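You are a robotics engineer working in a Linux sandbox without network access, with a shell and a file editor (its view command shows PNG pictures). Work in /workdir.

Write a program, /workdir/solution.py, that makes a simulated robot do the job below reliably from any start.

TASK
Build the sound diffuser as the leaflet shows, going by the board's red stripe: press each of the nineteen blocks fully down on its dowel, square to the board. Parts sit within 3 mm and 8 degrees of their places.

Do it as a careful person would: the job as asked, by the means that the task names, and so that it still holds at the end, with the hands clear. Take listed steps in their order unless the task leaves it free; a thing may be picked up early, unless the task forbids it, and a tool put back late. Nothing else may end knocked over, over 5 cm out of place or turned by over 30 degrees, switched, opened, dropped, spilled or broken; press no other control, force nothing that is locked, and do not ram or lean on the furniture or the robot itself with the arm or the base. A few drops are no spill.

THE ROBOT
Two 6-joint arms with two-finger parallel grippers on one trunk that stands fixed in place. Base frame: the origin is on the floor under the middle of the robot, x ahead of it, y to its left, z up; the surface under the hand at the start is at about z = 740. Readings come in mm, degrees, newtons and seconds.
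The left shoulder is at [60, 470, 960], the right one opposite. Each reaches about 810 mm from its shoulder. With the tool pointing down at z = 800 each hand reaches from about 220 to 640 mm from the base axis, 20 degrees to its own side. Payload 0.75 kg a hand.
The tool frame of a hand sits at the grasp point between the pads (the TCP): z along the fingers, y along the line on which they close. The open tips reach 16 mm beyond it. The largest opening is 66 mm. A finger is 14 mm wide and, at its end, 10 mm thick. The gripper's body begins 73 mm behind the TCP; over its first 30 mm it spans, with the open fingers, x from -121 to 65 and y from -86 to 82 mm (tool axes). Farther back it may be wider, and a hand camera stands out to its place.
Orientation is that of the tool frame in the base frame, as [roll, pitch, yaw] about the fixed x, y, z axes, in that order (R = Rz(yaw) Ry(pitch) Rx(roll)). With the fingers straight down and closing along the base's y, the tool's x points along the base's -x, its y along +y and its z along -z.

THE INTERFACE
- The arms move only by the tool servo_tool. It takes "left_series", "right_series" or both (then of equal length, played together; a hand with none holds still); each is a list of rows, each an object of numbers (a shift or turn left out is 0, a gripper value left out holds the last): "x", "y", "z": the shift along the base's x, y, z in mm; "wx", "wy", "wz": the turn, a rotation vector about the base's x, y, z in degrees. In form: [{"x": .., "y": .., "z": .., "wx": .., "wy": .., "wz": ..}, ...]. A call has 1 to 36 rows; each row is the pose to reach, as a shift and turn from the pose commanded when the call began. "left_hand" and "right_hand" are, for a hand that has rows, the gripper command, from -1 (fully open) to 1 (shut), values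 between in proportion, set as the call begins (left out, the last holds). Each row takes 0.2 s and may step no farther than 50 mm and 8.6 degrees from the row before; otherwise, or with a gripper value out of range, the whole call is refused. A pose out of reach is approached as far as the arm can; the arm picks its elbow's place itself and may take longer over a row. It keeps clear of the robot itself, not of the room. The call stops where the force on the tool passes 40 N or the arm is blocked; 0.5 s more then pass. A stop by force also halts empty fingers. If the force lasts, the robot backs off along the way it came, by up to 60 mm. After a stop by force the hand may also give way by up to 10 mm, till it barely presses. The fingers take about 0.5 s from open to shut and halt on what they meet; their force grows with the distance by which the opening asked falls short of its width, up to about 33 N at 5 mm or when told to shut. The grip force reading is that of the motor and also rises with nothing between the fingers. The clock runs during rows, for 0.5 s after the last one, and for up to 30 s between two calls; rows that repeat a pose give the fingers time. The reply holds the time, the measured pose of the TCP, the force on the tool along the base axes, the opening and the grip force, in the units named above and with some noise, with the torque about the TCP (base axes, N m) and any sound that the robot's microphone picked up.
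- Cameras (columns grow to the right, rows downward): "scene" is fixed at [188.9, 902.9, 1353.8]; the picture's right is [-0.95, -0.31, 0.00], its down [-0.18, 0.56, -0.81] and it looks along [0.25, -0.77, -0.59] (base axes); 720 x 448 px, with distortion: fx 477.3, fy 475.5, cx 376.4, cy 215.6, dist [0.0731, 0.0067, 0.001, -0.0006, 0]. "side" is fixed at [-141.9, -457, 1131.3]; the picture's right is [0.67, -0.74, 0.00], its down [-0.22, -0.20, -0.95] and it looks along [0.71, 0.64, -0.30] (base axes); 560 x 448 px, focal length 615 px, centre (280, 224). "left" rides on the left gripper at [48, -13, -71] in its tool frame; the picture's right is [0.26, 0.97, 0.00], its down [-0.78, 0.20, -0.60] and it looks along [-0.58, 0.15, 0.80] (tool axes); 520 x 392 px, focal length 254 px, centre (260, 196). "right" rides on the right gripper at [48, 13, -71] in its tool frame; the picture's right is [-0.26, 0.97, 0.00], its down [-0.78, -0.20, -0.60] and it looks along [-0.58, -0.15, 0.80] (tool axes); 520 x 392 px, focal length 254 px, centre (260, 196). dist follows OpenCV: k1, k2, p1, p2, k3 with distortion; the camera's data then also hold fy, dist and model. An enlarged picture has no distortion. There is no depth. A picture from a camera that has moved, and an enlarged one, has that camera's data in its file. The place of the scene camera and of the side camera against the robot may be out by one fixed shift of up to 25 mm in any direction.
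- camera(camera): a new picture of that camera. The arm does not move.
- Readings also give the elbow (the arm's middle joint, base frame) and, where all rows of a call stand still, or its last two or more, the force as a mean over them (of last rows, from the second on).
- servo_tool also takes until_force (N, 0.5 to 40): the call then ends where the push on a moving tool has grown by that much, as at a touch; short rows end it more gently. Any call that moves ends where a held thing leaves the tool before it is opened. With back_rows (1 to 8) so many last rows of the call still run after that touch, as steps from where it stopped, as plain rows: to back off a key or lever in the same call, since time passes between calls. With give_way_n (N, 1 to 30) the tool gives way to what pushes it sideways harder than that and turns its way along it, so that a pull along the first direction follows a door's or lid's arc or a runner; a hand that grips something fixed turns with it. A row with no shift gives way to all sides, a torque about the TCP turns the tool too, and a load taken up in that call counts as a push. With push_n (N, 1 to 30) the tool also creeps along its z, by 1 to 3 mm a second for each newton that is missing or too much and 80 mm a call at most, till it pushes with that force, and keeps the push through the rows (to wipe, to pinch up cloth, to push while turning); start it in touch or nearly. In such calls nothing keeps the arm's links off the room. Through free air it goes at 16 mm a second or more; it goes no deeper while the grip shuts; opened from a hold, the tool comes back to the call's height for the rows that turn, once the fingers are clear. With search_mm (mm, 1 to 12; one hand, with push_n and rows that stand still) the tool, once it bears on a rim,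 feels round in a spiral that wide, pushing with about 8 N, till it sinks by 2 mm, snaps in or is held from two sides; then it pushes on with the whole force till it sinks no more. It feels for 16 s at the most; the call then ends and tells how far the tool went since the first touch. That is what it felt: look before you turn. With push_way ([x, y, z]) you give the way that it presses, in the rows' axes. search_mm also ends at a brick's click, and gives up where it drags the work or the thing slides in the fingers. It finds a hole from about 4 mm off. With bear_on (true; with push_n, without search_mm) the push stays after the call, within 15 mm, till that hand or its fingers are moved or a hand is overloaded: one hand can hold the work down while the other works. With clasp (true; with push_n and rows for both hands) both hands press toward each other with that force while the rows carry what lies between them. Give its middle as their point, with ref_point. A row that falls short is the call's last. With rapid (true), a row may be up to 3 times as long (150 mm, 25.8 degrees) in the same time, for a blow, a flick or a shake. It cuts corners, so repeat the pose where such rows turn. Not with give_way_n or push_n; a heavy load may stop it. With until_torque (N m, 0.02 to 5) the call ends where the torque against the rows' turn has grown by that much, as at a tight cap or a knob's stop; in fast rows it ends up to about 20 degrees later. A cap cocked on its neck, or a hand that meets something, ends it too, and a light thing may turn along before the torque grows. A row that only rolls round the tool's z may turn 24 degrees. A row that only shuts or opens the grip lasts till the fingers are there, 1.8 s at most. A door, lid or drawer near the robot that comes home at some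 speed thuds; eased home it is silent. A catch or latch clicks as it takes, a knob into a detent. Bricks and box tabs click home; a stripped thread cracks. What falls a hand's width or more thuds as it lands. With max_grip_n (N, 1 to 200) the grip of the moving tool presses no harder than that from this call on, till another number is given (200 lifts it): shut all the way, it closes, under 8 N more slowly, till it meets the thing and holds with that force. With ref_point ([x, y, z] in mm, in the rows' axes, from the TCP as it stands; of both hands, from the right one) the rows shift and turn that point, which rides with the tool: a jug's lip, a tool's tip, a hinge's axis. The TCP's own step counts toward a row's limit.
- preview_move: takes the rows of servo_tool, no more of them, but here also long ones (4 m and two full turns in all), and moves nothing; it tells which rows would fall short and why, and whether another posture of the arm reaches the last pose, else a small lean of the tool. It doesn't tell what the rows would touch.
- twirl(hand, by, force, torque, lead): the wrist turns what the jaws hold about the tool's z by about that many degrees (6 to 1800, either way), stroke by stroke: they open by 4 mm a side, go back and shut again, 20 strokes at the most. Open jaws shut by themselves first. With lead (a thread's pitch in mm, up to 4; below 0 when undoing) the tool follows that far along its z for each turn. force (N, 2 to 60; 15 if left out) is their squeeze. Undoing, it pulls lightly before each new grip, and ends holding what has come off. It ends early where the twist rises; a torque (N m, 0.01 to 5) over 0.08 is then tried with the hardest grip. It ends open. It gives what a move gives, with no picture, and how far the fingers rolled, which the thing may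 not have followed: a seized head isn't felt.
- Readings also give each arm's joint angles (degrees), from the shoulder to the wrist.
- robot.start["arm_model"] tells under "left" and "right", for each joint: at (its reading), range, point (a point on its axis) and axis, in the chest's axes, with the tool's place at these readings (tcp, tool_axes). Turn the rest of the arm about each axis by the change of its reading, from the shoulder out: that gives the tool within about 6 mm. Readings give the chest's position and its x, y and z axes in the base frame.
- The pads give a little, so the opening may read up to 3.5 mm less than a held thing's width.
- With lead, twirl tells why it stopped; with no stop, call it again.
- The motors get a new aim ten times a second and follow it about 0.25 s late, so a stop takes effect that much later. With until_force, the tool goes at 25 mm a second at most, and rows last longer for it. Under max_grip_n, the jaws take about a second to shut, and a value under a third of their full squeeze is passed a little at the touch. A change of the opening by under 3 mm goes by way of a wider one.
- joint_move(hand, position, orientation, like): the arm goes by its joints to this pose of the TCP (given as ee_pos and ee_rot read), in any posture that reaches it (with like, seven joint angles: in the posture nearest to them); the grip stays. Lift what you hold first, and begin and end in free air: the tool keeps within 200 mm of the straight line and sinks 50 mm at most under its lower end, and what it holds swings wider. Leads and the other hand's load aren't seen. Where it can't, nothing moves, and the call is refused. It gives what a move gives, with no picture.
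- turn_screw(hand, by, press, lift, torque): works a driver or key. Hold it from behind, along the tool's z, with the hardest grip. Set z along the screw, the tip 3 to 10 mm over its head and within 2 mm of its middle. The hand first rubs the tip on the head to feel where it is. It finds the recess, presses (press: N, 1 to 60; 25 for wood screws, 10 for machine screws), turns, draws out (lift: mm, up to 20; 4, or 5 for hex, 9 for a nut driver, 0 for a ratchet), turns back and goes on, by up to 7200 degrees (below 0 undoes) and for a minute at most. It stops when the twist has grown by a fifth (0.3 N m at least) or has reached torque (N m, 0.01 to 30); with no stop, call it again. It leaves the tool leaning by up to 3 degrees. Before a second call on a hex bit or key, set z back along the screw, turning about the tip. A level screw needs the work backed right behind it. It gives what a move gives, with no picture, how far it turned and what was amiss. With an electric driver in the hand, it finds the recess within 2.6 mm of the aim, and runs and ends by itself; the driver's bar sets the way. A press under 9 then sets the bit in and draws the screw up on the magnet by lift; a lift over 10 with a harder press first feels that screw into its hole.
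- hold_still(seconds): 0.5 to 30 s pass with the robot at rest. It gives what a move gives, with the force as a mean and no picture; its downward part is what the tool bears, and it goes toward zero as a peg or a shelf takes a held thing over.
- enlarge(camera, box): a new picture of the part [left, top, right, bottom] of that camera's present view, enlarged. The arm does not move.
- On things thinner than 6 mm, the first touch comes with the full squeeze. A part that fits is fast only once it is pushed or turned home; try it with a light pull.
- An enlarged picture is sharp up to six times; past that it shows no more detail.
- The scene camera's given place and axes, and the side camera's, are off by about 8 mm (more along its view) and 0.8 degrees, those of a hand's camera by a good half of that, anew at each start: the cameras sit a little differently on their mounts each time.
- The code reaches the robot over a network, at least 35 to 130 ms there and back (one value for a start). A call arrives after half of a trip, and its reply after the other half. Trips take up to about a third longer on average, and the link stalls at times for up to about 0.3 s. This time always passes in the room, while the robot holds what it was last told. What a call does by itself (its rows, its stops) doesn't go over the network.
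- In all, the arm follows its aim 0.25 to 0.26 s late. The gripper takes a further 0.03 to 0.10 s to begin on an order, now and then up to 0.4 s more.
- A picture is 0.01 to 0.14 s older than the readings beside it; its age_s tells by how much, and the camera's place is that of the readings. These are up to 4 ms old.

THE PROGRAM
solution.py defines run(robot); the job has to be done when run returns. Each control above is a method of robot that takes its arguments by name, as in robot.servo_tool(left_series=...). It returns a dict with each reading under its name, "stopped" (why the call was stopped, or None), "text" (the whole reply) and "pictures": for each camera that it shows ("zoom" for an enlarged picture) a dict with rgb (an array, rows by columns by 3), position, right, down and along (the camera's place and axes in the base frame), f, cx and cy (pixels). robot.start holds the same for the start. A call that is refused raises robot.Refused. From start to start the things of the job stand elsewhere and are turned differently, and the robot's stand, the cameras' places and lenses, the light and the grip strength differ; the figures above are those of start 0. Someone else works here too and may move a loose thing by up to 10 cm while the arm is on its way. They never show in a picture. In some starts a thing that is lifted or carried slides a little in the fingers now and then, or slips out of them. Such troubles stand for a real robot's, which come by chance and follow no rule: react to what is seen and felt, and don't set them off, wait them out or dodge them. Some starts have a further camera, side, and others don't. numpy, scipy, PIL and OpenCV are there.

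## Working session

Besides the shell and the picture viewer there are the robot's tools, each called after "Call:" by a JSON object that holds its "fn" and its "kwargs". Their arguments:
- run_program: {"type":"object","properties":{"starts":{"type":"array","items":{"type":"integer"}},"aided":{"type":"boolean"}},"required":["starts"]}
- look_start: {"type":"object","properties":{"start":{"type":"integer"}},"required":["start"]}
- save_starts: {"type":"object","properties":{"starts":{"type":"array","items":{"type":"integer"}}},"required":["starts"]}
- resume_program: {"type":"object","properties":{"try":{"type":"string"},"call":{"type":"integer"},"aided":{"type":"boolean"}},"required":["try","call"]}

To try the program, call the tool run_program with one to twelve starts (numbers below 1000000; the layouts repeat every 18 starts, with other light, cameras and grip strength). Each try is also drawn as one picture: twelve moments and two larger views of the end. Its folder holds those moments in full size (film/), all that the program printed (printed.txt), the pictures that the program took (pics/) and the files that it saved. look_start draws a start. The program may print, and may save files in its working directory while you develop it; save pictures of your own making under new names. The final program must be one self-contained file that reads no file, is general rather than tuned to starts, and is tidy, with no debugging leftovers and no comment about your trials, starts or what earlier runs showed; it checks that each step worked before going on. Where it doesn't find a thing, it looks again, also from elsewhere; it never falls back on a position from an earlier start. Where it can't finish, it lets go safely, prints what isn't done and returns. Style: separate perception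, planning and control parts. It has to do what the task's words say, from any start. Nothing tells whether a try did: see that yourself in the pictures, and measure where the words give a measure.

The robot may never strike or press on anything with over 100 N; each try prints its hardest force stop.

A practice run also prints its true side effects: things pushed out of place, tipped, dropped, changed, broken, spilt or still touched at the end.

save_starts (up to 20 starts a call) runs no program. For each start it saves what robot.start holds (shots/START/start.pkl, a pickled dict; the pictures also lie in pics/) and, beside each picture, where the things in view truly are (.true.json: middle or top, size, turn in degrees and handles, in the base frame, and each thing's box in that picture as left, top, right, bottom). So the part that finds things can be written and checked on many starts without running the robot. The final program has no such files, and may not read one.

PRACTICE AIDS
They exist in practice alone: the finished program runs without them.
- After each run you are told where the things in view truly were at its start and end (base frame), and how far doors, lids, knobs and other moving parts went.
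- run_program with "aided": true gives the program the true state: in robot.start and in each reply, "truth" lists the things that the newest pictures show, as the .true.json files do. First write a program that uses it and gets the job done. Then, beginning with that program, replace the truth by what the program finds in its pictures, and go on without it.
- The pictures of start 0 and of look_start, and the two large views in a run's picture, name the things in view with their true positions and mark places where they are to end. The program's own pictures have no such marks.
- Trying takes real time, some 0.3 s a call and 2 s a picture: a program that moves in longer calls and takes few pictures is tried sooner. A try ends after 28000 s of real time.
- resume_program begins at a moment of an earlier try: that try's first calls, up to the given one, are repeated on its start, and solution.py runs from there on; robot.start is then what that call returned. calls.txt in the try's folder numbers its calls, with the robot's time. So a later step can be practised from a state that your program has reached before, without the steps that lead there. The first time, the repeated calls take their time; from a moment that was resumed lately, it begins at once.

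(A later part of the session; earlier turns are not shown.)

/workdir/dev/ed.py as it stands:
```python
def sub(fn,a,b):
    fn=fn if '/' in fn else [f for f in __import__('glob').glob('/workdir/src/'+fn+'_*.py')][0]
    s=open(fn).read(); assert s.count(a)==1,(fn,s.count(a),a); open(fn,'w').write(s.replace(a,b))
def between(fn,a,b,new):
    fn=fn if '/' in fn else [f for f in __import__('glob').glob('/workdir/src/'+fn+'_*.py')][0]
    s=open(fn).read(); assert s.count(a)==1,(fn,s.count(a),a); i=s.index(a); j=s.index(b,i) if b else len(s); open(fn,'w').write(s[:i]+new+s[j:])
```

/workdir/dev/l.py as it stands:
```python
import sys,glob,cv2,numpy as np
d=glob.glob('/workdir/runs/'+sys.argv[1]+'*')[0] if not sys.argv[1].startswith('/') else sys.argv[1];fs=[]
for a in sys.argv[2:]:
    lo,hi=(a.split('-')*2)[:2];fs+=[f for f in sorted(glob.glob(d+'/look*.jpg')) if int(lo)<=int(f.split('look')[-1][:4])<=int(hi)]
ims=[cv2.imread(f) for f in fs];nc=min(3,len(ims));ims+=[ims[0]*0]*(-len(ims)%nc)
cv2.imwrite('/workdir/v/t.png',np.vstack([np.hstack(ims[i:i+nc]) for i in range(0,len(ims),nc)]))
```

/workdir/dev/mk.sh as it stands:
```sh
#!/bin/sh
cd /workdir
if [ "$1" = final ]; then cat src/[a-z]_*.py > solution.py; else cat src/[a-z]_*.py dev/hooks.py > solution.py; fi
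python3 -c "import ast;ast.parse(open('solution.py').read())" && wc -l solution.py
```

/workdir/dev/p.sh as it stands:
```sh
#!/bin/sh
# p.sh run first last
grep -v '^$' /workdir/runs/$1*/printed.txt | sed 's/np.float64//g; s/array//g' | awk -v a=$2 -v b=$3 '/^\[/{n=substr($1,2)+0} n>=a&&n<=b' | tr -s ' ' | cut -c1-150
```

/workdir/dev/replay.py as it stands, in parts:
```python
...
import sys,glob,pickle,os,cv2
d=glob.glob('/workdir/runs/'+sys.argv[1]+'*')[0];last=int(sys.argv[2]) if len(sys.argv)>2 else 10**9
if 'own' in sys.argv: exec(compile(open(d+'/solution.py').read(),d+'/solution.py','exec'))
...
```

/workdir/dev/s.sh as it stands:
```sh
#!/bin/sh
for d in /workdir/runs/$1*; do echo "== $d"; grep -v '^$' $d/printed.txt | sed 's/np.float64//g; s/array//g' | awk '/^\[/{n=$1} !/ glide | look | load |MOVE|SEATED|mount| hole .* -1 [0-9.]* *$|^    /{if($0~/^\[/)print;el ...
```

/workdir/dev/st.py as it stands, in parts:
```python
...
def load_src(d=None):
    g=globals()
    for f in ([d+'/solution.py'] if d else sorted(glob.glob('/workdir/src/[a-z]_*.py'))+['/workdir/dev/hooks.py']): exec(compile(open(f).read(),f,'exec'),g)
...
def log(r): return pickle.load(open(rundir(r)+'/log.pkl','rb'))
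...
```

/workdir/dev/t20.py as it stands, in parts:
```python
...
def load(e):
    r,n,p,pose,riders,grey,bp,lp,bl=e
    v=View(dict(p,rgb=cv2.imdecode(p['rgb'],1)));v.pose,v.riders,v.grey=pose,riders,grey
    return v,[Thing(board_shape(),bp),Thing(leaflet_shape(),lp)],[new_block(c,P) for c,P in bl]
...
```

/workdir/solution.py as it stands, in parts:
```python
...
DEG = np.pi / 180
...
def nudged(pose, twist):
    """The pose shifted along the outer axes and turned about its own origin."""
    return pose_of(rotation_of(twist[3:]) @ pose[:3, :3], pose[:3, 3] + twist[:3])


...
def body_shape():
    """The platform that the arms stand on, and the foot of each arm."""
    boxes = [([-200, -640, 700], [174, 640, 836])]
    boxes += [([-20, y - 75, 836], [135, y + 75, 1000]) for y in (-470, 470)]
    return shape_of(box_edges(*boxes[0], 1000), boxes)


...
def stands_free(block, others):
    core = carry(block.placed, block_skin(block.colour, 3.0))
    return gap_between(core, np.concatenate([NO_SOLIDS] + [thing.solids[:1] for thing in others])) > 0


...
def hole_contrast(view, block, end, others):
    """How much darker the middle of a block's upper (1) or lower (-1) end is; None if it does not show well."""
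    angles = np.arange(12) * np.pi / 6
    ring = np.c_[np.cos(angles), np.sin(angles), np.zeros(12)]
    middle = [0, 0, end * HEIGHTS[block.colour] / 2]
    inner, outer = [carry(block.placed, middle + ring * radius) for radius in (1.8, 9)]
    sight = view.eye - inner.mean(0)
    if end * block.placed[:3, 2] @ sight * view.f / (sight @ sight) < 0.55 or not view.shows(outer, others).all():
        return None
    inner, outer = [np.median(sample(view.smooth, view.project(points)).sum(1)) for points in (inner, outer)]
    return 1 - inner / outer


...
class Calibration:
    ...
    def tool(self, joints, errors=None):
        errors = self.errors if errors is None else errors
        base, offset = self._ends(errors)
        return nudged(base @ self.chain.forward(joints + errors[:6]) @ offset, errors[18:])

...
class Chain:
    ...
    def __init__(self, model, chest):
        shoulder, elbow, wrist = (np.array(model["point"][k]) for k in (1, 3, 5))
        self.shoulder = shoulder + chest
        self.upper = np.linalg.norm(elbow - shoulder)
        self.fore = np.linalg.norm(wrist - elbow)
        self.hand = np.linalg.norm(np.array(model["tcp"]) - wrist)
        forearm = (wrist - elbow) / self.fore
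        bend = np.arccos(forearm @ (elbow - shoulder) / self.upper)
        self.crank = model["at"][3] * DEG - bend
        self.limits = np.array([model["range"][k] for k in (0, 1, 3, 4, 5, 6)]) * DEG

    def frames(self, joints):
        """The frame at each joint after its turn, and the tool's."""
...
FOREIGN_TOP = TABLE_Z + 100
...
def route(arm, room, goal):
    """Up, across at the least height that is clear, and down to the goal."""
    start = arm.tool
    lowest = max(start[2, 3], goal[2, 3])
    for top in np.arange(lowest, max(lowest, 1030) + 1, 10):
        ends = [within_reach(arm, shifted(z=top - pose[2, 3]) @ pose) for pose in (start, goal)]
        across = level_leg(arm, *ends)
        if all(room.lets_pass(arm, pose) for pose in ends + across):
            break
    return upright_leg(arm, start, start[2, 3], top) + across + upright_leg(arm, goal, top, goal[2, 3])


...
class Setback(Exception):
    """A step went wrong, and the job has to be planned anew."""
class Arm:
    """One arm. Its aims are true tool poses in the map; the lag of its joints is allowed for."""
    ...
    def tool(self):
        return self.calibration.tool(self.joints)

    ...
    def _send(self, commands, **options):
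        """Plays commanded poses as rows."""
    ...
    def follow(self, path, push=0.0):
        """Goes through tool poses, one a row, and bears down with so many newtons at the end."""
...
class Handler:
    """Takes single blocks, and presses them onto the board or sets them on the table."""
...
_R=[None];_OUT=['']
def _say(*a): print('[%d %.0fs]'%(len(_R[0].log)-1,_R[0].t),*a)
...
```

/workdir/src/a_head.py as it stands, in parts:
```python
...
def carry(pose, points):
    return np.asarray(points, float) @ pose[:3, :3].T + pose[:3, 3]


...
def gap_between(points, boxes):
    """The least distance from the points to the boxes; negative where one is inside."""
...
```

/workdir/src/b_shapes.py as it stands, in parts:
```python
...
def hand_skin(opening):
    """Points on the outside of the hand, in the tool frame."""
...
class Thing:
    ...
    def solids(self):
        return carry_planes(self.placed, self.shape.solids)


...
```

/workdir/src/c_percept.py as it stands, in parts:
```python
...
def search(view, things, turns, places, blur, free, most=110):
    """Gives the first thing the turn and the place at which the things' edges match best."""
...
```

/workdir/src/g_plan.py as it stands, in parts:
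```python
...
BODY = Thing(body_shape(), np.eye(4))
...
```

```bash
cd /workdir && cat > /tmp/q.py <<'EOF'
import json,re,glob,numpy as np
np.set_printoptions(precision=0,suppress=True)
n=0
for f in glob.glob('runs/018*/probe.json'):
  for side,T,gb,J,R,t in json.load(open(f)):
    n+=1
    m=re.search(r'\(row (\d+): (.*?); short by ([\d.]+) mm and ([\d.]+)',t)
    if m: print(side[0],np.array(T)[:3,3],'%.0f'%gb,np.array(J),m[1],len(R),m[2][-22:],m[3],m[4])
    elif 'every' not in t: print(t[:100])
print(n)
EOF
python3 /tmp/q.py | tail -30; for s in 1 103 118; do echo == $s; grep -E "LAY|MOVE|hole|Trying|believed|Stop|Error|cannot|While" runs/018_start$s/printed.txt | sed 's/np.float64//g; s/array//g' | tr -s ' ' | cut -c1-110| awk '!/hole .* -1 0.[3-9][0-9] *$/ || !seen[$4]++'; done
```

```text
l [246. 252. 863.] 57 [-65.  -6. 144.  42.  35.  89.] 26 36 (1 is at the shoulder) 2.0 59.0
l [292. 717. 861.] 86 [  53.    3.  130.  -19.   37. -122.] 24 36 (1 is at the shoulder) 3.0 47.0
l [234. 590. 786.] 6 [  24.    3.  153.   29.   23. -100.] 33 36  meet the robot's body 10.0 0.0
l [323. 562. 829.] 31 [  21.   -2.  145.   -4.   23. -169.] 24 36 (1 is at the shoulder) 1.0 11.0
l [301. -79. 783.] 17 [-70.  59.  47.  11.  67. 119.] 23 36 the arm is stretched 13.0 311.0
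l [425. 699. 874.] 66 [  48.   14.  131. -100.   37.  -45.] 26 35 (1 is at the shoulder) 3.0 49.0
l [253. 405. 797.] 18 [  5.   2. 156. -52.  31. -46.] 27 28  meet the robot's body 7.0 0.0
r [ 277. -707.  853.] 66 [-50.   2. 131.   6.  38. 153.] 22 36 (1 is at the shoulder) 5.0 34.0
r [383. -61. 797.] 12 [ 64.  36. 106. -89.  32. -56.] 22 36 (1 is at the shoulder) 2.0 57.0
r [ 287. -487.  759.] 5 [  -3.   11.  152.  -10.   10. -158.] 34 36  meet the robot's body 21.0 0.0
r [334.  35. 875.] 2 [ 73.  33.  97. -85.  35. -68.] 23 36 (1 is at the shoulder) 4.0 59.0
l [231. 342. 875.] 10 [-31.  -7. 137.  -7.  61. 155.] 30 36 (1 is at the shoulder) 2.0 36.0
l [309. 618. 785.] 3 [  38.   10.  145.  -47.   14. -101.] 22 36 (1 is at the shoulder) 2.0 37.0
l [398.  99. 878.] 86 [-52.  19. 109.  33.  22. 132.] 24 36 (1 is at the shoulder) 2.0 41.0
r [ 312. -623.  829.] 66 [-31.   7. 131.  -1.  43. 154.] 24 36 (1 is at the shoulder) 1.0 33.0
r [239.  11. 852.] 10 [ 80.  27. 104. -60.  33. -87.] 23 36 (1 is at the shoulder) 6.0 60.0
r [ 241. -477.  789.] 8 [ -25.    9.  149.   31.   42. -153.] 36 36  meet the robot's body 5.0 0.0
l [303. 199. 868.] 104 [-41.  45.  73. -14. 114. 165.] 24 36 (1 is at the shoulder) 1.0 48.0
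l [236. 184. 837.] 22 [-61.   4. 137.  14.  21. 153.] 22 36 (1 is at the shoulder) 2.0 49.0
r [ 251. -453.  796.] 15 [ 12.  -2. 155. -15.  26.  91.] 28 28  meet the robot's body 5.0 0.0
r [233. -30. 781.] 6 [ 63.  35.  95.  18.  44. 105.] 35 36  meet the robot's body 3.0 0.0
r [ 237. -449.  812.] 15 [ -16.   -3.  154.   32.   40. -136.] 35 36  meet the robot's body 9.0 0.0
r [ 264. -445.  814.] 13 [ 37.   1. 155. -53.  40. 142.] 29 31  meet the robot's body 6.0 0.0
420
== 1
[30 97s] LAY white [298. 362. 753.] left -38 11 [410. 590. 757.]
[50 169s] believed flipped
[50 169s] MOVE white ((52.1), ([412., 591., 757.]), 'left', -90, 12.5, None, ([380., 0.])) 0.9s
[71 234s] MOVE white ((50.4), ([381., -0., 757.]), 'left', 52, 11, None, ([270., 520.])) 0.5s
[90 289s] hole white [270. 521. 752.] 1 0.57 FLIP
[90 289s] MOVE white ((83.5), ([270., 521., 752.]), 'left', 142, (14.0), None, ([280., 560.])) 0.6s
[93 304s] hole white [270. 521. 752.] -1 0.78 
[107 334s] MOVE white ((43.4), ([281., 563., 757.]), 'left', 52, 11, None, ([280., 570.])) 0.6s
[122 371s] LAY yellow [ 310. -131. 765.] right -38 12 [ 300. -190. 757.]
[140 423s] believed flipped
[143 439s] hole yellow [ 301. -188. 757.] 1 0.69 FLIP
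[143 439s] MOVE white ((10.0), ([ 301., -188., 757.]), 'right', 52, 12, None, ([ 300., -190.])) 0.1s
[158 475s] LAY blue [ 394. -121. 778.] right -38 36 [ 470. -120. 757.]
[172 516s] believed flipped
[172 516s] MOVE white ((42.6), ([ 471., -120., 757.]), 'right', 125, 37.5, None, ([ 570., -270.])) 0.7s
[190 564s] hole blue [ 571. -272. 757.] 1 0.71 FLIP
[190 564s] MOVE white ((18.6), ([ 571., -272., 757.]), 'right', 52, 36, None, ([ 570., -270.])) 0.1s
[205 615s] LAY black [441. 372. 790.] left -38 12 [440. 610. 757.]
[222 661s] believed flipped
[225 678s] MOVE white ((84.6), ([442., 612., 757.]), 'left', -90, 50.0, None, ([430., 600.])) 0.4s
[242 724s] hole black [430. 600. 757.] 1 0.82 FLIP
[242 724s] MOVE white ((46.8), ([430., 600., 757.]), 'left', -90, 50.0, None, ([430., 600.])) 0.4s
[262 797s] hole black [430. 600. 757.] -1 0.12 
[262 797s] MOVE white ((49.8), ([430., 600., 757.]), 'left', 52, 12, None, ([430., 600.])) 0.2s
== 103
[30 87s] LAY white [318. 385. 753.] left -38 11 [320. 590. 757.]
[47 149s] believed flipped
[47 149s] MOVE white ((7.1), ([323., 593., 757.]), 'left', -90, 12.5, None, ([320., 590.])) 0.1s
[65 196s] hole white [320. 589. 757.] 1 0.47 FLIP
[65 196s] MOVE white ((7.0), ([320., 589., 757.]), 'left', -90, 12.5, None, ([320., 590.])) 0.1s
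[85 261s] MOVE white ((21.1), ([319., 590., 757.]), 'left', 52, 11, None, ([310., 590.])) 0.5s
[102 300s] LAY yellow [289. 124. 765.] left -38 12 [650. 430. 757.]
[117 339s] believed flipped
[123 364s] hole yellow [651. 429. 757.] -1 -0.00 FLIP
[123 364s] MOVE white ((17.8), ([651., 429., 757.]), 'left', 52, 12, None, ([650., 430.])) 0.1s
[139 404s] LAY blue [473. 579. 777.] left -38 36 [530. 550. 757.]
[154 439s] believed flipped
[154 439s] MOVE white ((8.4), ([530., 552., 757.]), 'left', -90, 37.5, None, ([530., 550.])) 0.1s
[172 487s] hole blue [530. 550. 757.] 1 0.64 FLIP
[172 487s] MOVE white ((8.3), ([530., 550., 757.]), 'left', -90, 37.5, None, ([530., 550.])) 0.1s
[192 550s] hole blue [530. 550. 757.] -1 0.45 
[192 550s] MOVE white ((10.5), ([530., 550., 757.]), 'left', 52, 12, None, ([530., 550.])) 0.1s
[208 586s] LAY black [388. 515. 790.] left -38 24 [670. 570. 757.]
[224 623s] believed flipped
[230 645s] hole black [671. 571. 757.] -1 -0.05 FLIP
[230 645s] MOVE white ((15.0), ([671., 571., 757.]), 'left', 52, 12, None, ([660., 570.])) 0.1s
== 118
[30 90s] LAY white [294. 435. 752.] left -38 11 [260. 610. 757.]
[48 154s] believed flipped
[48 154s] MOVE white ((20.4), ([261., 612., 757.]), 'left', 70, 12.5, None, ([260., 610.])) 0.1s
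[65 197s] hole white [260. 610. 757.] 1 0.53 FLIP
[65 197s] MOVE white ((4.9), ([260., 610., 757.]), 'left', -90, 12.5, None, ([270., 610.])) 0.1s
[81 237s] MOVE white ((21.0), ([270., 609., 757.]), 'left', 52, 11, None, ([270., 610.])) 0.5s
[96 280s] LAY yellow [354. 627. 765.] left -38 26 [410. 640. 757.]
[112 323s] believed flipped
[119 357s] MOVE white ((9.4), ([411., 641., 757.]), 'left', -110, 25.0, None, ([350., 610.])) 0.3s
[140 418s] hole yellow [351. 610. 757.] -1 0.01 FLIP
[140 418s] MOVE white ((13.3), ([351., 610., 757.]), 'left', -90, 25.0, None, ([560., 300.])) 0.7s
[159 467s] MOVE white ((11.5), ([561., 299., 757.]), 'left', 52, 12, None, ([560., 300.])) 0.1s
[174 510s] LAY blue [458. -61. 778.] left 45 12 [670. 520. 757.]
Trying again: the spot on the table is not free
[192 555s] hole blue [628. 560. 778.] 1 -0.13 
[192 555s] cannot lay black
```

```bash
cd /workdir && cat > /tmp/q.py <<'EOF'
exec(open('/workdir/dev/st.py').read());load_src()
import json
rows=[]
for f in glob.glob('runs/018*/probe.json'):
  for side,T,gb,J,R,t in json.load(open(f)):
    if 'shoulder' in t or 'stretched' in t: continue
    P=carry(np.array(T),hand_skin(44));sy=470 if side=='left' else -470
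    rad=np.hypot(P[:,0]-60,P[:,1]-sy)
    rows.append((int('body' in t),gap_between(P,BODY.solids[:1]),gap_between(P,BODY.solids[1:]),rad.min(),P[rad.argmin(),2],J[2],J[1]))
rows=np.array(rows);np.set_printoptions(precision=0)
print(rows[rows[:,0]==1]);ok=rows[rows[:,0]==0];print(ok[(ok[:,5]>147)|(ok[:,2]<20)]);print(np.sort(ok[:,1])[:20],len(ok))
for r in sorted(glob.glob('runs/013*')):
    L=pickle.load(open(r+'/log.pkl','rb'));print(max(q[s+'_joint angles'][3] for _,_,q in L for s in('left','right') if s+'_joint angles' in q),end=' ')
EOF
python3 /tmp/q.py;  python3 dev/l.py 018_start1/ 225 242 262 2>/dev/null || (sed -i "s|d=glob.glob('/workdir/runs/'+sys.argv\[1\]+'\*')\[0\]|d=sorted(glob.glob('/workdir/runs/'+sys.argv[1]+'*'))[0]|" dev/l.py; python3 dev/l.py 018_start1 225 242 262); sed -i "s|d=glob.glob('/workdir/runs/'+sys.argv\[1\]+'\*')\[0\]|d=sorted(glob.glob('/workdir/runs/'+sys.argv[1]+'*'))[0]|" dev/l.py dev/replay.py; python3 dev/l.py 018_start1 225 242 262; cp v/t.png v/t2.png; dev/p.sh 018_start118 174 192 | grep -v glide; python3 dev/l.py 018_start118 119 180-192
```

```text
[[  1.   6.  18. 115. 885. 153.   3.]
 [  1.  18.  24. 100. 884. 156.   2.]
 [  1.   5.   5.  82. 892. 152.  11.]
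 [  1.   8.  24. 105. 865. 149.   9.]
 [  1.  15.  22.  99. 899. 155.  -2.]
 [  1.   6. 268. 373. 897.  95.  35.]
 [  1.  15.  16.  92. 910. 154.  -3.]
 [  1.  13.  16. 101. 892. 155.   1.]]
[[   0.   15.   38.  119.  887.  150.    6.]
 [   0.   73.   14.   57. 1061.  163.  -36.]
 [   0.   81.   40.  112. 1019.  154.  -10.]
 [   0.   24.   31.  114.  925.  147.    4.]
 [   0.   24.   54.  141.  856.  149.    6.]
 [   0.   72.   17.  112.  945.  143.   -4.]
 [   0.   16.   36.  129.  867.  149.    8.]
 [   0.   15.   11.  106. 1002.  157.   -8.]
 [   0.   37.   40.  137.  908.  150.    0.]
 [   0.   58.   57.  131. 1014.  151.   -8.]
 [   0.   14.   51.  128.  842.  150.   17.]
 [   0.   10.   41.  116.  868.  151.   13.]
 [   0.   41.   11.  108.  961.  153.  -20.]
 [   0.   42.    8.   85.  925.  154.  -10.]
 [   0.   27.   19.  103.  965.  159.    4.]
 [   0.   28.   48.  132.  910.  147.    6.]
 [   0.   33.   11.   86.  968.  148.  -16.]
 [   0.   29.   35.  121.  903.  151.    0.]
 [   0.   32.   73.  164.  963.  148.    8.]
 [   0.   44.   47.  122.  899.  150.    7.]
 [   0.   88.   36.  111.  994.  156.   -6.]
 [   0.   44.   40.  140.  998.  152.    2.]
 [   0.   50.   18.  124.  938.  147.    1.]
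 [   0.   25.   44.  134.  887.  151.    6.]
 [   0.   28.   11.   92.  937.  157.  -17.]
 [   0.   49.   52.  128.  893.  149.   -1.]
 [   0.   40.   54.  134. 1017.  152.   -1.]
 [   0.    7.   55.  155.  996.  148.    5.]
 [   0.   49.   15.   95. 1003.  160.   -9.]
 [   0.   42.   31.  112.  940.  150.   -7.]
 [   0.   12.    9.   87.  907.  149.   -1.]
 [   0.   37.   43.  120.  877.  150.    0.]
 [   0.   44.   24.   99.  948.  151.  -10.]
 [   0.   50.   69.  150.  957.  150.   12.]
 [   0.   42.   20.  108.  938.  156.  -17.]
 [   0.   55.   14.   95.  963.  142.   -4.]
 [   0.   55.   39.  124.  930.  148.   -9.]
 [   0.   13.   25.  117.  961.  156.    6.]
 [   0.   28.   63.  138.  859.  150.   13.]
 [   0.   28.   71.  165.  856.  148.   17.]
 [   0.   27.   29.  124.  906.  153.   -2.]
 [   0.   21.   59.  138.  840.  150.   18.]
 [   0.   13.   29.  123.  872.  151.    7.]
 [   0.   48.   32.  107.  946.  151.  -13.]
 [   0.   26.   36.  115.  907.  155.   -4.]
 [   0.   17.   27.  111.  905.  151.    3.]
 [   0.   14.   28.  127.  983.  153.    5.]
 [   0.   74.   44.  104. 1047.  154.  -17.]
 [   0.   25.   38.  142.  992.  151.   -3.]
 [   0.   39.   35.  111.  900.  156.    1.]
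 [   0.   35.    5.  103.  976.  151.  -22.]
 [   0.   18.   68.  158.  905.  148.   24.]
 [   0.    8.   17.  103.  890.  153.   -0.]
 [   0.   27.   64.  141.  847.  148.   19.]
 [   0.   18.   20.  125.  994.  153.   -1.]
 [   0.   46.   13.  113.  961.  147.   -3.]
 [   0.   19.   21.  109.  877.  153.   -3.]
 [   0.   45.    7.   86.  981.  145.  -10.]
 [   0.   15.   44.  130.  978.  155.    2.]
 [   0.   45.   54.  157.  973.  148.   11.]
 [   0.   30.   18.   94.  939.  149.  -13.]
 [   0.   33.   60.  135.  933.  153.   15.]
 [   0.   15.   47.  146. 1024.  148.   -2.]
 [   0.   20.   20.  102. 1014.  160.   -8.]
 [   0.   63.   47.  124.  949.  147.  -10.]]
[ 4.  4.  5.  5.  5.  6.  7.  7.  7.  7.  8.  9. 10. 10. 10. 11. 11. 11. 11. 12.] 397
142.3 141.7 125.6 135.1 146.1 139.3 [174 510s] look l 1 [-0.12 -0.09 -0.42 0.07 -0.04 -0.02] 363 0.87 [0, 0, 0, 0] 0.3s
[174 510s] LAY blue [458. -61. 778.] left 45 12 [670. 520. 757.]
[176 516s] look l 1 [ 0.18 -1.03 -1.25 -0.18 -0.24 -0.1 ] 117 0.90 [0, 0, 0, 0] 0.2s
[183 533s] load [-0.24 -0.15 3.95 0.62 -3.57 -0.28] 0.96
[183 533s] look l 1 [0.09 1.67 1.55 0.1 0.07 0.14] 148 0.85 [0, 0, 0, 0] 0.6s
Trying again: the spot on the table is not free
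[186 545s] load [-0.1 -0.04 0.05 0.04 -0.01 0.1 ] 0.81
[186 545s] look l 1 [-0.52 0.2 -0.46 0.05 0.04 0.09] 90 1.00 [0, 0, 0, 0] 0.2s
[192 555s] hole blue [628. 560. 778.] 1 -0.13 
[192 555s] look l 1 [-0.03 -0.03 -0.22 -0.03 0.03 -0.04] 149 0.95 [0, 0, 0, 0] 0.3s
[192 555s] cannot lay black
Not done: no white block at (column, row) (-2, -1); no white block at (column, row) (-1, 2); no white block at (column, row) (0, 1); no white block at
```

View /workdir/v/t2.png

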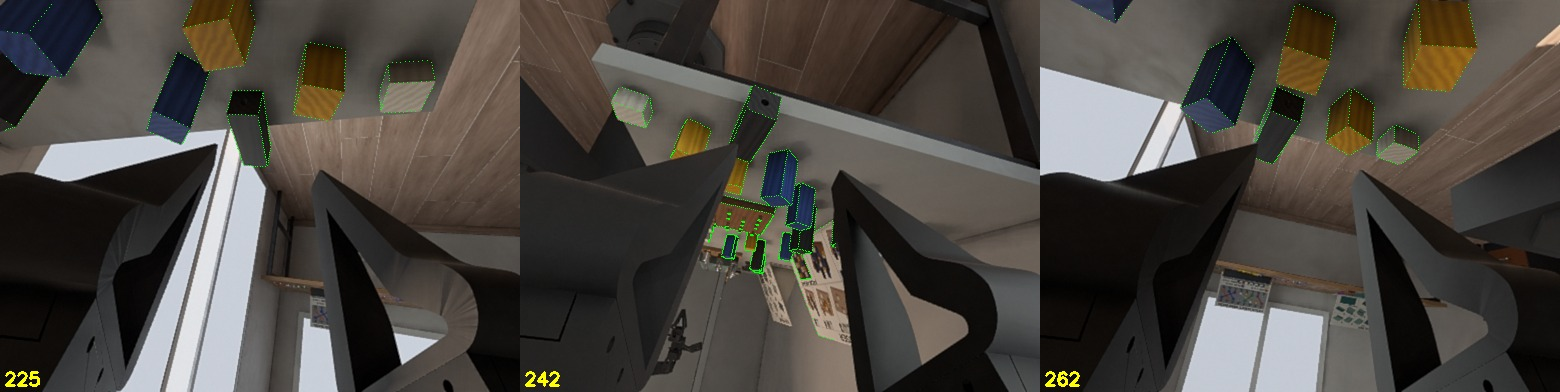

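View /workdir/v/t.png

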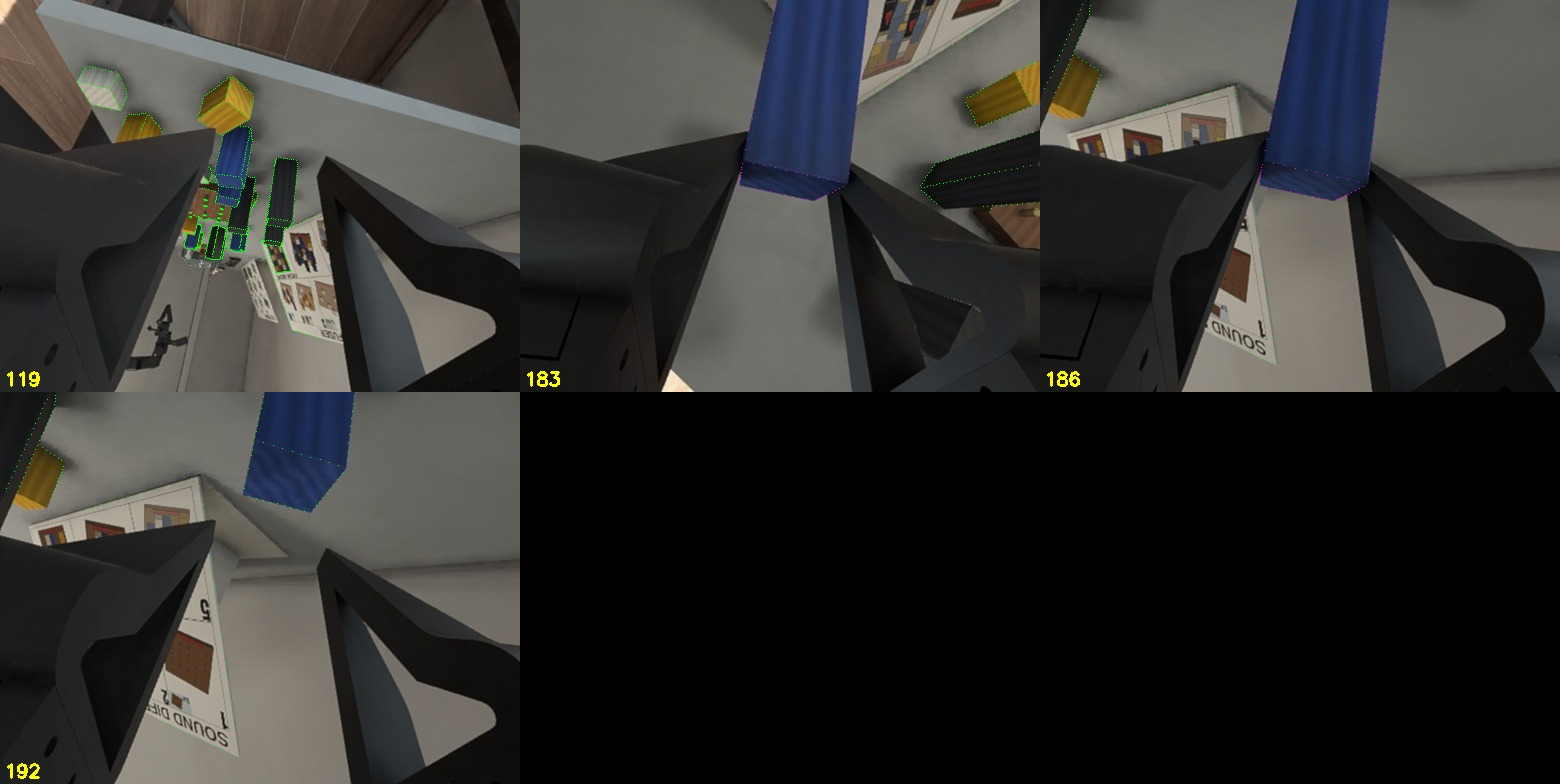

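```bash
cd /workdir && cat > /tmp/e4.py <<'EOF'
exec(open('/workdir/dev/ed.py').read())
sub('b','[174, 640, 836]','[178, 640, 840]')
sub('b','y - 75, 836]','y - 75, 840]')
sub('f','''for k in (0, 1, 3, 4, 5, 6)]) * DEG
''','''for k in (0, 1, 3, 4, 5, 6)]) * DEG
        self.limits[2, 1] = 153 * DEG       # folded further, the wrist meets the arm's own foot
''')
sub('d','''    return 1 - inner / outer
''','''    contrast = 1 - inner / outer
    return contrast if outer > 100 or contrast > 0.3 else None
''')
sub('g','''    """Up, across at the least height that is clear, and down to the goal."""
    start = arm.tool
    lowest = max(start[2, 3], goal[2, 3])
''','''    """Up, across at the least height that is clear, and down to the goal.

    An empty hand goes over everything, in case something has been moved.
    """
    start = arm.tool
    lowest = max(start[2, 3], goal[2, 3])
    if not arm.load and np.linalg.norm((goal - start)[:2, 3]) > 30:
        lowest = max(lowest, FOREIGN_TOP + 35)
''')
EOF
python3 /tmp/e4.py; cat > dev/x_sab.py <<'EOF'


# ---- dev: deliberate drops and faked moves
_SAB=dict(p=0.13,drops=5,board=1,loose=2,rng=None,target=None)
_tr=Arm.travel
def _travel(self,route):
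    B=_SAB;W=_S[0].world
    if B['rng'] is None: B['rng']=np.random.default_rng(int(abs(_R[0].start['left_ee_pos'][0])*10)+int(_R[0].start['pictures']['scene']['rgb'].sum())%1000)
    r=B['rng']
    if self.load and B['drops']>0 and len(route)>12 and r.random()<B['p']*(1.5 if self.load.colour=='white' else 1):
        B['drops']-=1;k=int(r.integers(3,len(route)));self.follow(route[:k])
        _say('SABOTAGE drop',self.load.colour,(self.tool@self.load.pose)[:3,3].round())
        self._send([self.command],**{self.side+'_hand':1-2*38/66});self._send([self.command]*2);self._send([self.command],**{self.side+'_hand':1})
        self.command,self.command_known=self.reading,False
        raise Setback('the held thing left')
    if self.load and B['board']>0 and len(route)>20 and r.random()<0.1:
        B['board']-=1;_tr(self,route);a=r.uniform(0,7);d=r.uniform(40,100)
        W.board.pose=nudged(W.board.pose,np.r_[d*np.cos(a),d*np.sin(a),0,0,0,r.uniform(-15,15)*DEG]);_say('SABOTAGE board',round(d));return
    _tr(self,route)
    if not self.load and B['loose']>0 and B['target'] in W.loose and r.random()<0.12:
        b=B['target'];old=b.pose
        for _ in range(20):
            a=r.uniform(0,7);d=r.uniform(20,100);b.pose=nudged(old,np.r_[d*np.cos(a),d*np.sin(a),0,0,0,r.uniform(-1,1)])
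            if stands_free(b,[t for t in W.things if t is not b]): break
        B['loose']-=1;_say('SABOTAGE loose',b.colour,round(d))
Arm.travel=_travel
_pk=Handler.pick
def _pick(self,grip,block): _SAB['target']=block;_pk(self,grip,block)
Handler.pick=_pick
EOF
dev/mk.sh && cat dev/x_sab.py >> solution.py
```

```text
2583 solution.py
```

Call:
{"fn": "run_program", "kwargs": {"starts": [100,101,102,104,105,106], "aided": true}}

```text
start 100: the program ran to its end; ended at 1708 s after 586 calls; force stops 37, the hardest at 45 N; side effects: none; picture: runs/019_start100/film.png
truly, at the start (base frame, mm): diffuser board middle [399.0, 287.0, 755.0], turned -91.0 degrees; short diffuser block middle [386.0, 443.0, 752.0], turned 114.0 degrees; short diffuser block middle [301.0, 32.0, 752.0], turned -82.0 degrees; short diffuser block middle [301.0, 427.0, 752.0], turned -91.0 degrees; short diffuser block middle [294.0, -88.0, 752.0], turned -137.0 degrees; short diffuser block middle [292.0, 143.0, 752.0], turned -65.0 degrees; medium diffuser block middle [364.0, 617.0, 765.0], turned 143.0 degrees; medium diffuser block middle [310.0, 539.0, 765.0], turned 115.0 degrees; medium diffuser block middle [375.0, -64.0, 765.0], turned -102.0 degrees; medium diffuser block middle [327.0, 480.0, 765.0], turned -94.0 degrees; medium diffuser block middle [362.0, 132.0, 765.0], turned -93.0 degrees; long diffuser block middle [457.0, -67.0, 777.0], turned -101.0 degrees; long diffuser block middle [506.0, 125.0, 777.0], turned 126.0 degrees; long diffuser block middle [442.0, 565.0, 777.0], turned 14.0 degrees; long diffuser block middle [368.0, 33.0, 777.0], turned -84.0 degrees; long diffuser block middle [445.0, 494.0, 777.0], turned -92.0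 degrees
truly, at the end (base frame, mm): diffuser board middle [398.0, 290.0, 755.0], turned -91.0 degrees; short diffuser block middle [475.0, 324.0, 771.0], turned 88.0 degrees; short diffuser block middle [438.0, 289.0, 771.0], turned -92.0 degrees; short diffuser block middle [329.0, 255.0, 771.0], turned -2.0 degrees; short diffuser block middle [400.0, 218.0, 771.0], turned -92.0 degrees; short diffuser block middle [411.0, -212.0, 757.0], turned 37.0 degrees; medium diffuser block middle [364.0, 617.0, 765.0], turned 143.0 degrees; medium diffuser block middle [310.0, 539.0, 765.0], turned 115.0 degrees; medium diffuser block middle [374.0, -64.0, 765.0], turned -102.0 degrees; medium diffuser block middle [327.0, 480.0, 765.0], turned -94.0 degrees; medium diffuser block middle [306.0, 42.0, 765.0], turned -119.0 degrees; long diffuser block middle [457.0, -67.0, 777.0], turned -101.0 degrees; long diffuser block middle [506.0, 125.0, 777.0], turned 126.0 degrees; long diffuser block middle [442.0, 565.0, 777.0], turned 14.0 degrees; long diffuser block middle [368.0, 33.0, 777.0], turned -84.0 degrees; long diffuser block middle [445.0, 494.0, 777.0], turned -92.0 degrees

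start 101: the program ran to its end; ended at 1164 s after 301 calls; force stops 0; side effects: none; picture: runs/019_start101/film.png
truly, at the start (base frame, mm): diffuser board middle [390.0, 240.0, 755.0], turned 90.0 degrees; short diffuser block middle [392.0, 380.0, 752.0], turned -88.0 degrees; short diffuser block middle [347.0, -3.0, 752.0], turned -88.0 degrees; short diffuser block middle [301.0, 379.0, 752.0], turned -96.0 degrees; short diffuser block middle [306.0, -119.0, 752.0], turned -28.0 degrees; short diffuser block middle [322.0, 68.0, 752.0], turned -73.0 degrees; medium diffuser block middle [315.0, 528.0, 765.0], turned 66.0 degrees; medium diffuser block middle [451.0, 396.0, 765.0], turned -126.0 degrees; medium diffuser block middle [382.0, -77.0, 765.0], turned -70.0 degrees; medium diffuser block middle [309.0, 442.0, 765.0], turned 0.0 degrees; medium diffuser block middle [408.0, 82.0, 765.0], turned -82.0 degrees; long diffuser block middle [517.0, -68.0, 777.0], turned 101.0 degrees; long diffuser block middle [489.0, 41.0, 777.0], turned -35.0 degrees; long diffuser block middle [386.0, 520.0, 777.0], turned -90.0 degrees; long diffuser block middle [409.0, -1.0, 777.0], turned -162.0 degrees; long diffuser block middle [521.0, 391.0, 777.0], turned -129.0 degrees
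truly, at the end (base frame, mm): diffuser board middle [390.0, 240.0, 755.0], turned 90.0 degrees; short diffuser block middle [53.0, 213.0, 58.0], turned -180.0 degrees; short diffuser block middle [458.0, 276.0, 771.0], turned -90.0 degrees; short diffuser block middle [350.0, 240.0, 771.0], turned -1.0 degrees; short diffuser block middle [314.0, 204.0, 771.0], turned -91.0 degrees; short diffuser block middle [421.0, 168.0, 771.0], turned 0.0 degrees; medium diffuser block middle [315.0, 528.0, 765.0], turned 66.0 degrees; medium diffuser block middle [451.0, 396.0, 765.0], turned -126.0 degrees; medium diffuser block middle [382.0, -77.0, 765.0], turned -70.0 degrees; medium diffuser block middle [309.0, 442.0, 765.0], turned 0.0 degrees; medium diffuser block middle [408.0, 82.0, 765.0], turned -82.0 degrees; long diffuser block middle [517.0, -68.0, 777.0], turned 101.0 degrees; long diffuser block middle [489.0, 41.0, 777.0], turned -35.0 degrees; long diffuser block middle [386.0, 520.0, 777.0], turned -90.0 degrees; long diffuser block middle [409.0, -1.0, 777.0], turned -162.0 degrees; long diffuser block middle [521.0, 391.0, 777.0], turned -129.0 degrees

start 102: the program ran to its end; ended at 1518 s after 564 calls; force stops 0; side effects: none; picture: runs/019_start102/film.png
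truly, at the start (base frame, mm): diffuser board middle [421.0, 221.0, 755.0], turned -91.0 degrees; short diffuser block middle [459.0, 379.0, 752.0], turned -62.0 degrees; short diffuser block middle [318.0, -48.0, 752.0], turned -104.0 degrees; short diffuser block middle [338.0, 376.0, 752.0], turned -114.0 degrees; short diffuser block middle [384.0, -141.0, 752.0], turned -167.0 degrees; short diffuser block middle [325.0, 36.0, 752.0], turned -166.0 degrees; medium diffuser block middle [346.0, 527.0, 765.0], turned 82.0 degrees; medium diffuser block middle [473.0, 470.0, 765.0], turned 75.0 degrees; medium diffuser block middle [461.0, -166.0, 765.0], turned 110.0 degrees; medium diffuser block middle [358.0, 437.0, 765.0], turned -80.0 degrees; medium diffuser block middle [392.0, 74.0, 765.0], turned -121.0 degrees; long diffuser block middle [457.0, -68.0, 777.0], turned 164.0 degrees; long diffuser block middle [614.0, 106.0, 777.0], turned 143.0 degrees; long diffuser block middle [442.0, 541.0, 777.0], turned -115.0 degrees; long diffuser block middle [390.0, -46.0, 777.0], turned -126.0 degrees; long diffuser block middle [638.0, 466.0, 777.0], turned 93.0 degrees
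truly, at the end (base frame, mm): diffuser board middle [416.0, 225.0, 755.0], turned -90.0 degrees; short diffuser block middle [419.0, 153.0, 771.0], turned -90.0 degrees; short diffuser block middle [347.0, 189.0, 771.0], turned -91.0 degrees; short diffuser block middle [456.0, 225.0, 771.0], turned 179.0 degrees; short diffuser block middle [384.0, 297.0, 771.0], turned -91.0 degrees; short diffuser block middle [492.0, 261.0, 771.0], turned -90.0 degrees; medium diffuser block middle [384.0, 225.0, 783.0], turned 89.0 degrees; medium diffuser block middle [456.0, 261.0, 783.0], turned -1.0 degrees; medium diffuser block middle [348.0, 297.0, 783.0], turned -90.0 degrees; medium diffuser block middle [491.0, 153.0, 783.0], turned -90.0 degrees; medium diffuser block middle [419.0, 189.0, 783.0], turned 180.0 degrees; long diffuser block middle [420.0, 261.0, 796.0], turned -90.0 degrees; long diffuser block middle [567.0, 106.0, 757.0], turned 25.0 degrees; long diffuser block middle [455.0, 189.0, 796.0], turned -90.0 degrees; long diffuser block middle [383.0, 153.0, 796.0], turned -91.0 degrees; long diffuser block middle [492.0, 297.0, 796.0], turned -1.0 degrees

start 104: the program ran to its end; ended at 2067 s after 765 calls; force stops 0; side effects: none; picture: runs/019_start104/film.png
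truly, at the start (base frame, mm): diffuser board middle [416.0, 180.0, 755.0], turned -90.0 degrees; short diffuser block middle [368.0, 323.0, 752.0], turned -113.0 degrees; short diffuser block middle [292.0, -63.0, 752.0], turned -95.0 degrees; short diffuser block middle [280.0, 336.0, 752.0], turned -86.0 degrees; short diffuser block middle [385.0, -239.0, 752.0], turned 99.0 degrees; short diffuser block middle [297.0, 26.0, 752.0], turned -98.0 degrees; medium diffuser block middle [313.0, 459.0, 765.0], turned -53.0 degrees; medium diffuser block middle [373.0, 382.0, 765.0], turned -102.0 degrees; medium diffuser block middle [494.0, -192.0, 765.0], turned 155.0 degrees; medium diffuser block middle [295.0, 393.0, 765.0], turned -83.0 degrees; medium diffuser block middle [376.0, 34.0, 765.0], turned -82.0 degrees; long diffuser block middle [447.0, -121.0, 777.0], turned -55.0 degrees; long diffuser block middle [469.0, 10.0, 777.0], turned -5.0 degrees; long diffuser block middle [374.0, 508.0, 777.0], turned -105.0 degrees; long diffuser block middle [384.0, -70.0, 777.0], turned -55.0 degrees; long diffuser block middle [414.0, 444.0, 777.0], turned -91.0 degrees
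truly, at the end (base frame, mm): diffuser board middle [414.0, 184.0, 755.0], turned -90.0 degrees; short diffuser block middle [346.0, 148.0, 771.0], turned 0.0 degrees; short diffuser block middle [454.0, 184.0, 771.0], turned 0.0 degrees; short diffuser block middle [490.0, 220.0, 771.0], turned 0.0 degrees; short diffuser block middle [382.0, 256.0, 771.0], turned 90.0 degrees; short diffuser block middle [419.0, 112.0, 771.0], turned 0.0 degrees; medium diffuser block middle [382.0, 184.0, 783.0], turned -90.0 degrees; medium diffuser block middle [454.0, 220.0, 783.0], turned 180.0 degrees; medium diffuser block middle [346.0, 256.0, 783.0], turned -90.0 degrees; medium diffuser block middle [418.0, 148.0, 783.0], turned -180.0 degrees; medium diffuser block middle [491.0, 112.0, 783.0], turned 90.0 degrees; long diffuser block middle [346.0, 184.0, 796.0], turned 90.0 degrees; long diffuser block middle [418.0, 220.0, 796.0], turned -89.0 degrees; long diffuser block middle [383.0, 112.0, 796.0], turned 180.0 degrees; long diffuser block middle [490.0, 256.0, 796.0], turned 1.0 degrees; long diffuser block middle [454.0, 148.0, 796.0], turned -90.0 degrees

start 105: the program ran to its end; ended at 568 s after 204 calls; force stops 0; side effects: none; picture: runs/019_start105/film.png
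truly, at the start (base frame, mm): diffuser board middle [405.0, 74.0, 755.0], turned -93.0 degrees; short diffuser block middle [414.0, 235.0, 752.0], turned -148.0 degrees; short diffuser block middle [305.0, -152.0, 752.0], turned -173.0 degrees; short diffuser block middle [287.0, 235.0, 752.0], turned 103.0 degrees; short diffuser block middle [390.0, -325.0, 752.0], turned -9.0 degrees; short diffuser block middle [296.0, -93.0, 752.0], turned 47.0 degrees; medium diffuser block middle [353.0, 407.0, 765.0], turned -150.0 degrees; medium diffuser block middle [328.0, 293.0, 765.0], turned -74.0 degrees; medium diffuser block middle [379.0, -243.0, 765.0], turned 130.0 degrees; medium diffuser block middle [349.0, 217.0, 765.0], turned -95.0 degrees; medium diffuser block middle [394.0, -73.0, 765.0], turned 80.0 degrees; long diffuser block middle [427.0, -141.0, 777.0], turned 170.0 degrees; long diffuser block middle [515.0, -71.0, 777.0], turned -179.0 degrees; long diffuser block middle [412.0, 386.0, 777.0], turned -105.0 degrees; long diffuser block middle [371.0, -158.0, 777.0], turned -94.0 degrees; long diffuser block middle [444.0, 310.0, 777.0], turned 149.0 degrees
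truly, at the end (base frame, mm): diffuser board middle [406.0, 73.0, 755.0], turned -92.0 degrees; short diffuser block middle [483.0, 106.0, 771.0], turned 177.0 degrees; short diffuser block middle [377.0, 146.0, 771.0], turned 177.0 degrees; short diffuser block middle [407.0, 1.0, 771.0], turned -3.0 degrees; short diffuser block middle [322.0, 60.0, 770.0], turned 33.0 degrees; short diffuser block middle [446.0, 71.0, 771.0], turned 87.0 degrees; medium diffuser block middle [353.0, 407.0, 765.0], turned -150.0 degrees; medium diffuser block middle [328.0, 293.0, 765.0], turned -74.0 degrees; medium diffuser block middle [379.0, -243.0, 765.0], turned 130.0 degrees; medium diffuser block middle [349.0, 217.0, 765.0], turned -95.0 degrees; medium diffuser block middle [394.0, -73.0, 765.0], turned 80.0 degrees; long diffuser block middle [427.0, -141.0, 777.0], turned 170.0 degrees; long diffuser block middle [515.0, -71.0, 777.0], turned -179.0 degrees; long diffuser block middle [412.0, 386.0, 777.0], turned -105.0 degrees; long diffuser block middle [371.0, -158.0, 777.0], turned -94.0 degrees; long diffuser block middle [444.0, 310.0, 777.0], turned 149.0 degrees

start 106: the program ran to its end; ended at 1035 s after 380 calls; force stops 0; side effects: none; picture: runs/019_start106/film.png
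truly, at the start (base frame, mm): diffuser board middle [528.0, 156.0, 755.0], turned -94.0 degrees; short diffuser block middle [501.0, 308.0, 752.0], turned -84.0 degrees; short diffuser block middle [391.0, -58.0, 752.0], turned 176.0 degrees; short diffuser block middle [368.0, 183.0, 752.0], turned 177.0 degrees; short diffuser block middle [484.0, -36.0, 752.0], turned -107.0 degrees; short diffuser block middle [370.0, 66.0, 752.0], turned -25.0 degrees; medium diffuser block middle [391.0, 526.0, 765.0], turned 128.0 degrees; medium diffuser block middle [479.0, 403.0, 765.0], turned -75.0 degrees; medium diffuser block middle [500.0, -126.0, 765.0], turned -121.0 degrees; medium diffuser block middle [418.0, 401.0, 765.0], turned 135.0 degrees; medium diffuser block middle [411.0, 0.0, 765.0], turned -70.0 degrees; long diffuser block middle [592.0, -150.0, 777.0], turned -22.0 degrees; long diffuser block middle [546.0, 15.0, 777.0], turned -92.0 degrees; long diffuser block middle [513.0, 483.0, 777.0], turned 143.0 degrees; long diffuser block middle [542.0, -44.0, 777.0], turned -108.0 degrees; long diffuser block middle [540.0, 367.0, 777.0], turned -121.0 degrees
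truly, at the end (base frame, mm): diffuser board middle [525.0, 160.0, 755.0], turned -94.0 degrees; short diffuser block middle [498.0, 234.0, 771.0], turned -4.0 degrees; short diffuser block middle [564.0, 158.0, 771.0], turned -94.0 degrees; short diffuser block middle [524.0, 88.0, 771.0], turned 175.0 degrees; short diffuser block middle [454.0, 129.0, 771.0], turned -4.0 degrees; short diffuser block middle [603.0, 191.0, 771.0], turned -5.0 degrees; medium diffuser block middle [510.0, 181.0, 780.0], turned -128.0 degrees; medium diffuser block middle [526.0, 124.0, 783.0], turned 176.0 degrees; medium diffuser block middle [462.0, 237.0, 783.0], turned -94.0 degrees; medium diffuser block middle [567.0, 194.0, 783.0], turned 176.0 degrees; medium diffuser block middle [595.0, 83.0, 783.0], turned -5.0 degrees; long diffuser block middle [592.0, -150.0, 777.0], turned -22.0 degrees; long diffuser block middle [410.0, 305.0, 777.0], turned 63.0 degrees; long diffuser block middle [513.0, 483.0, 777.0], turned 143.0 degrees; long diffuser block middle [542.0, -44.0, 777.0], turned -108.0 degrees; long diffuser block middle [540.0, 367.0, 777.0], turned -121.0 degrees
```

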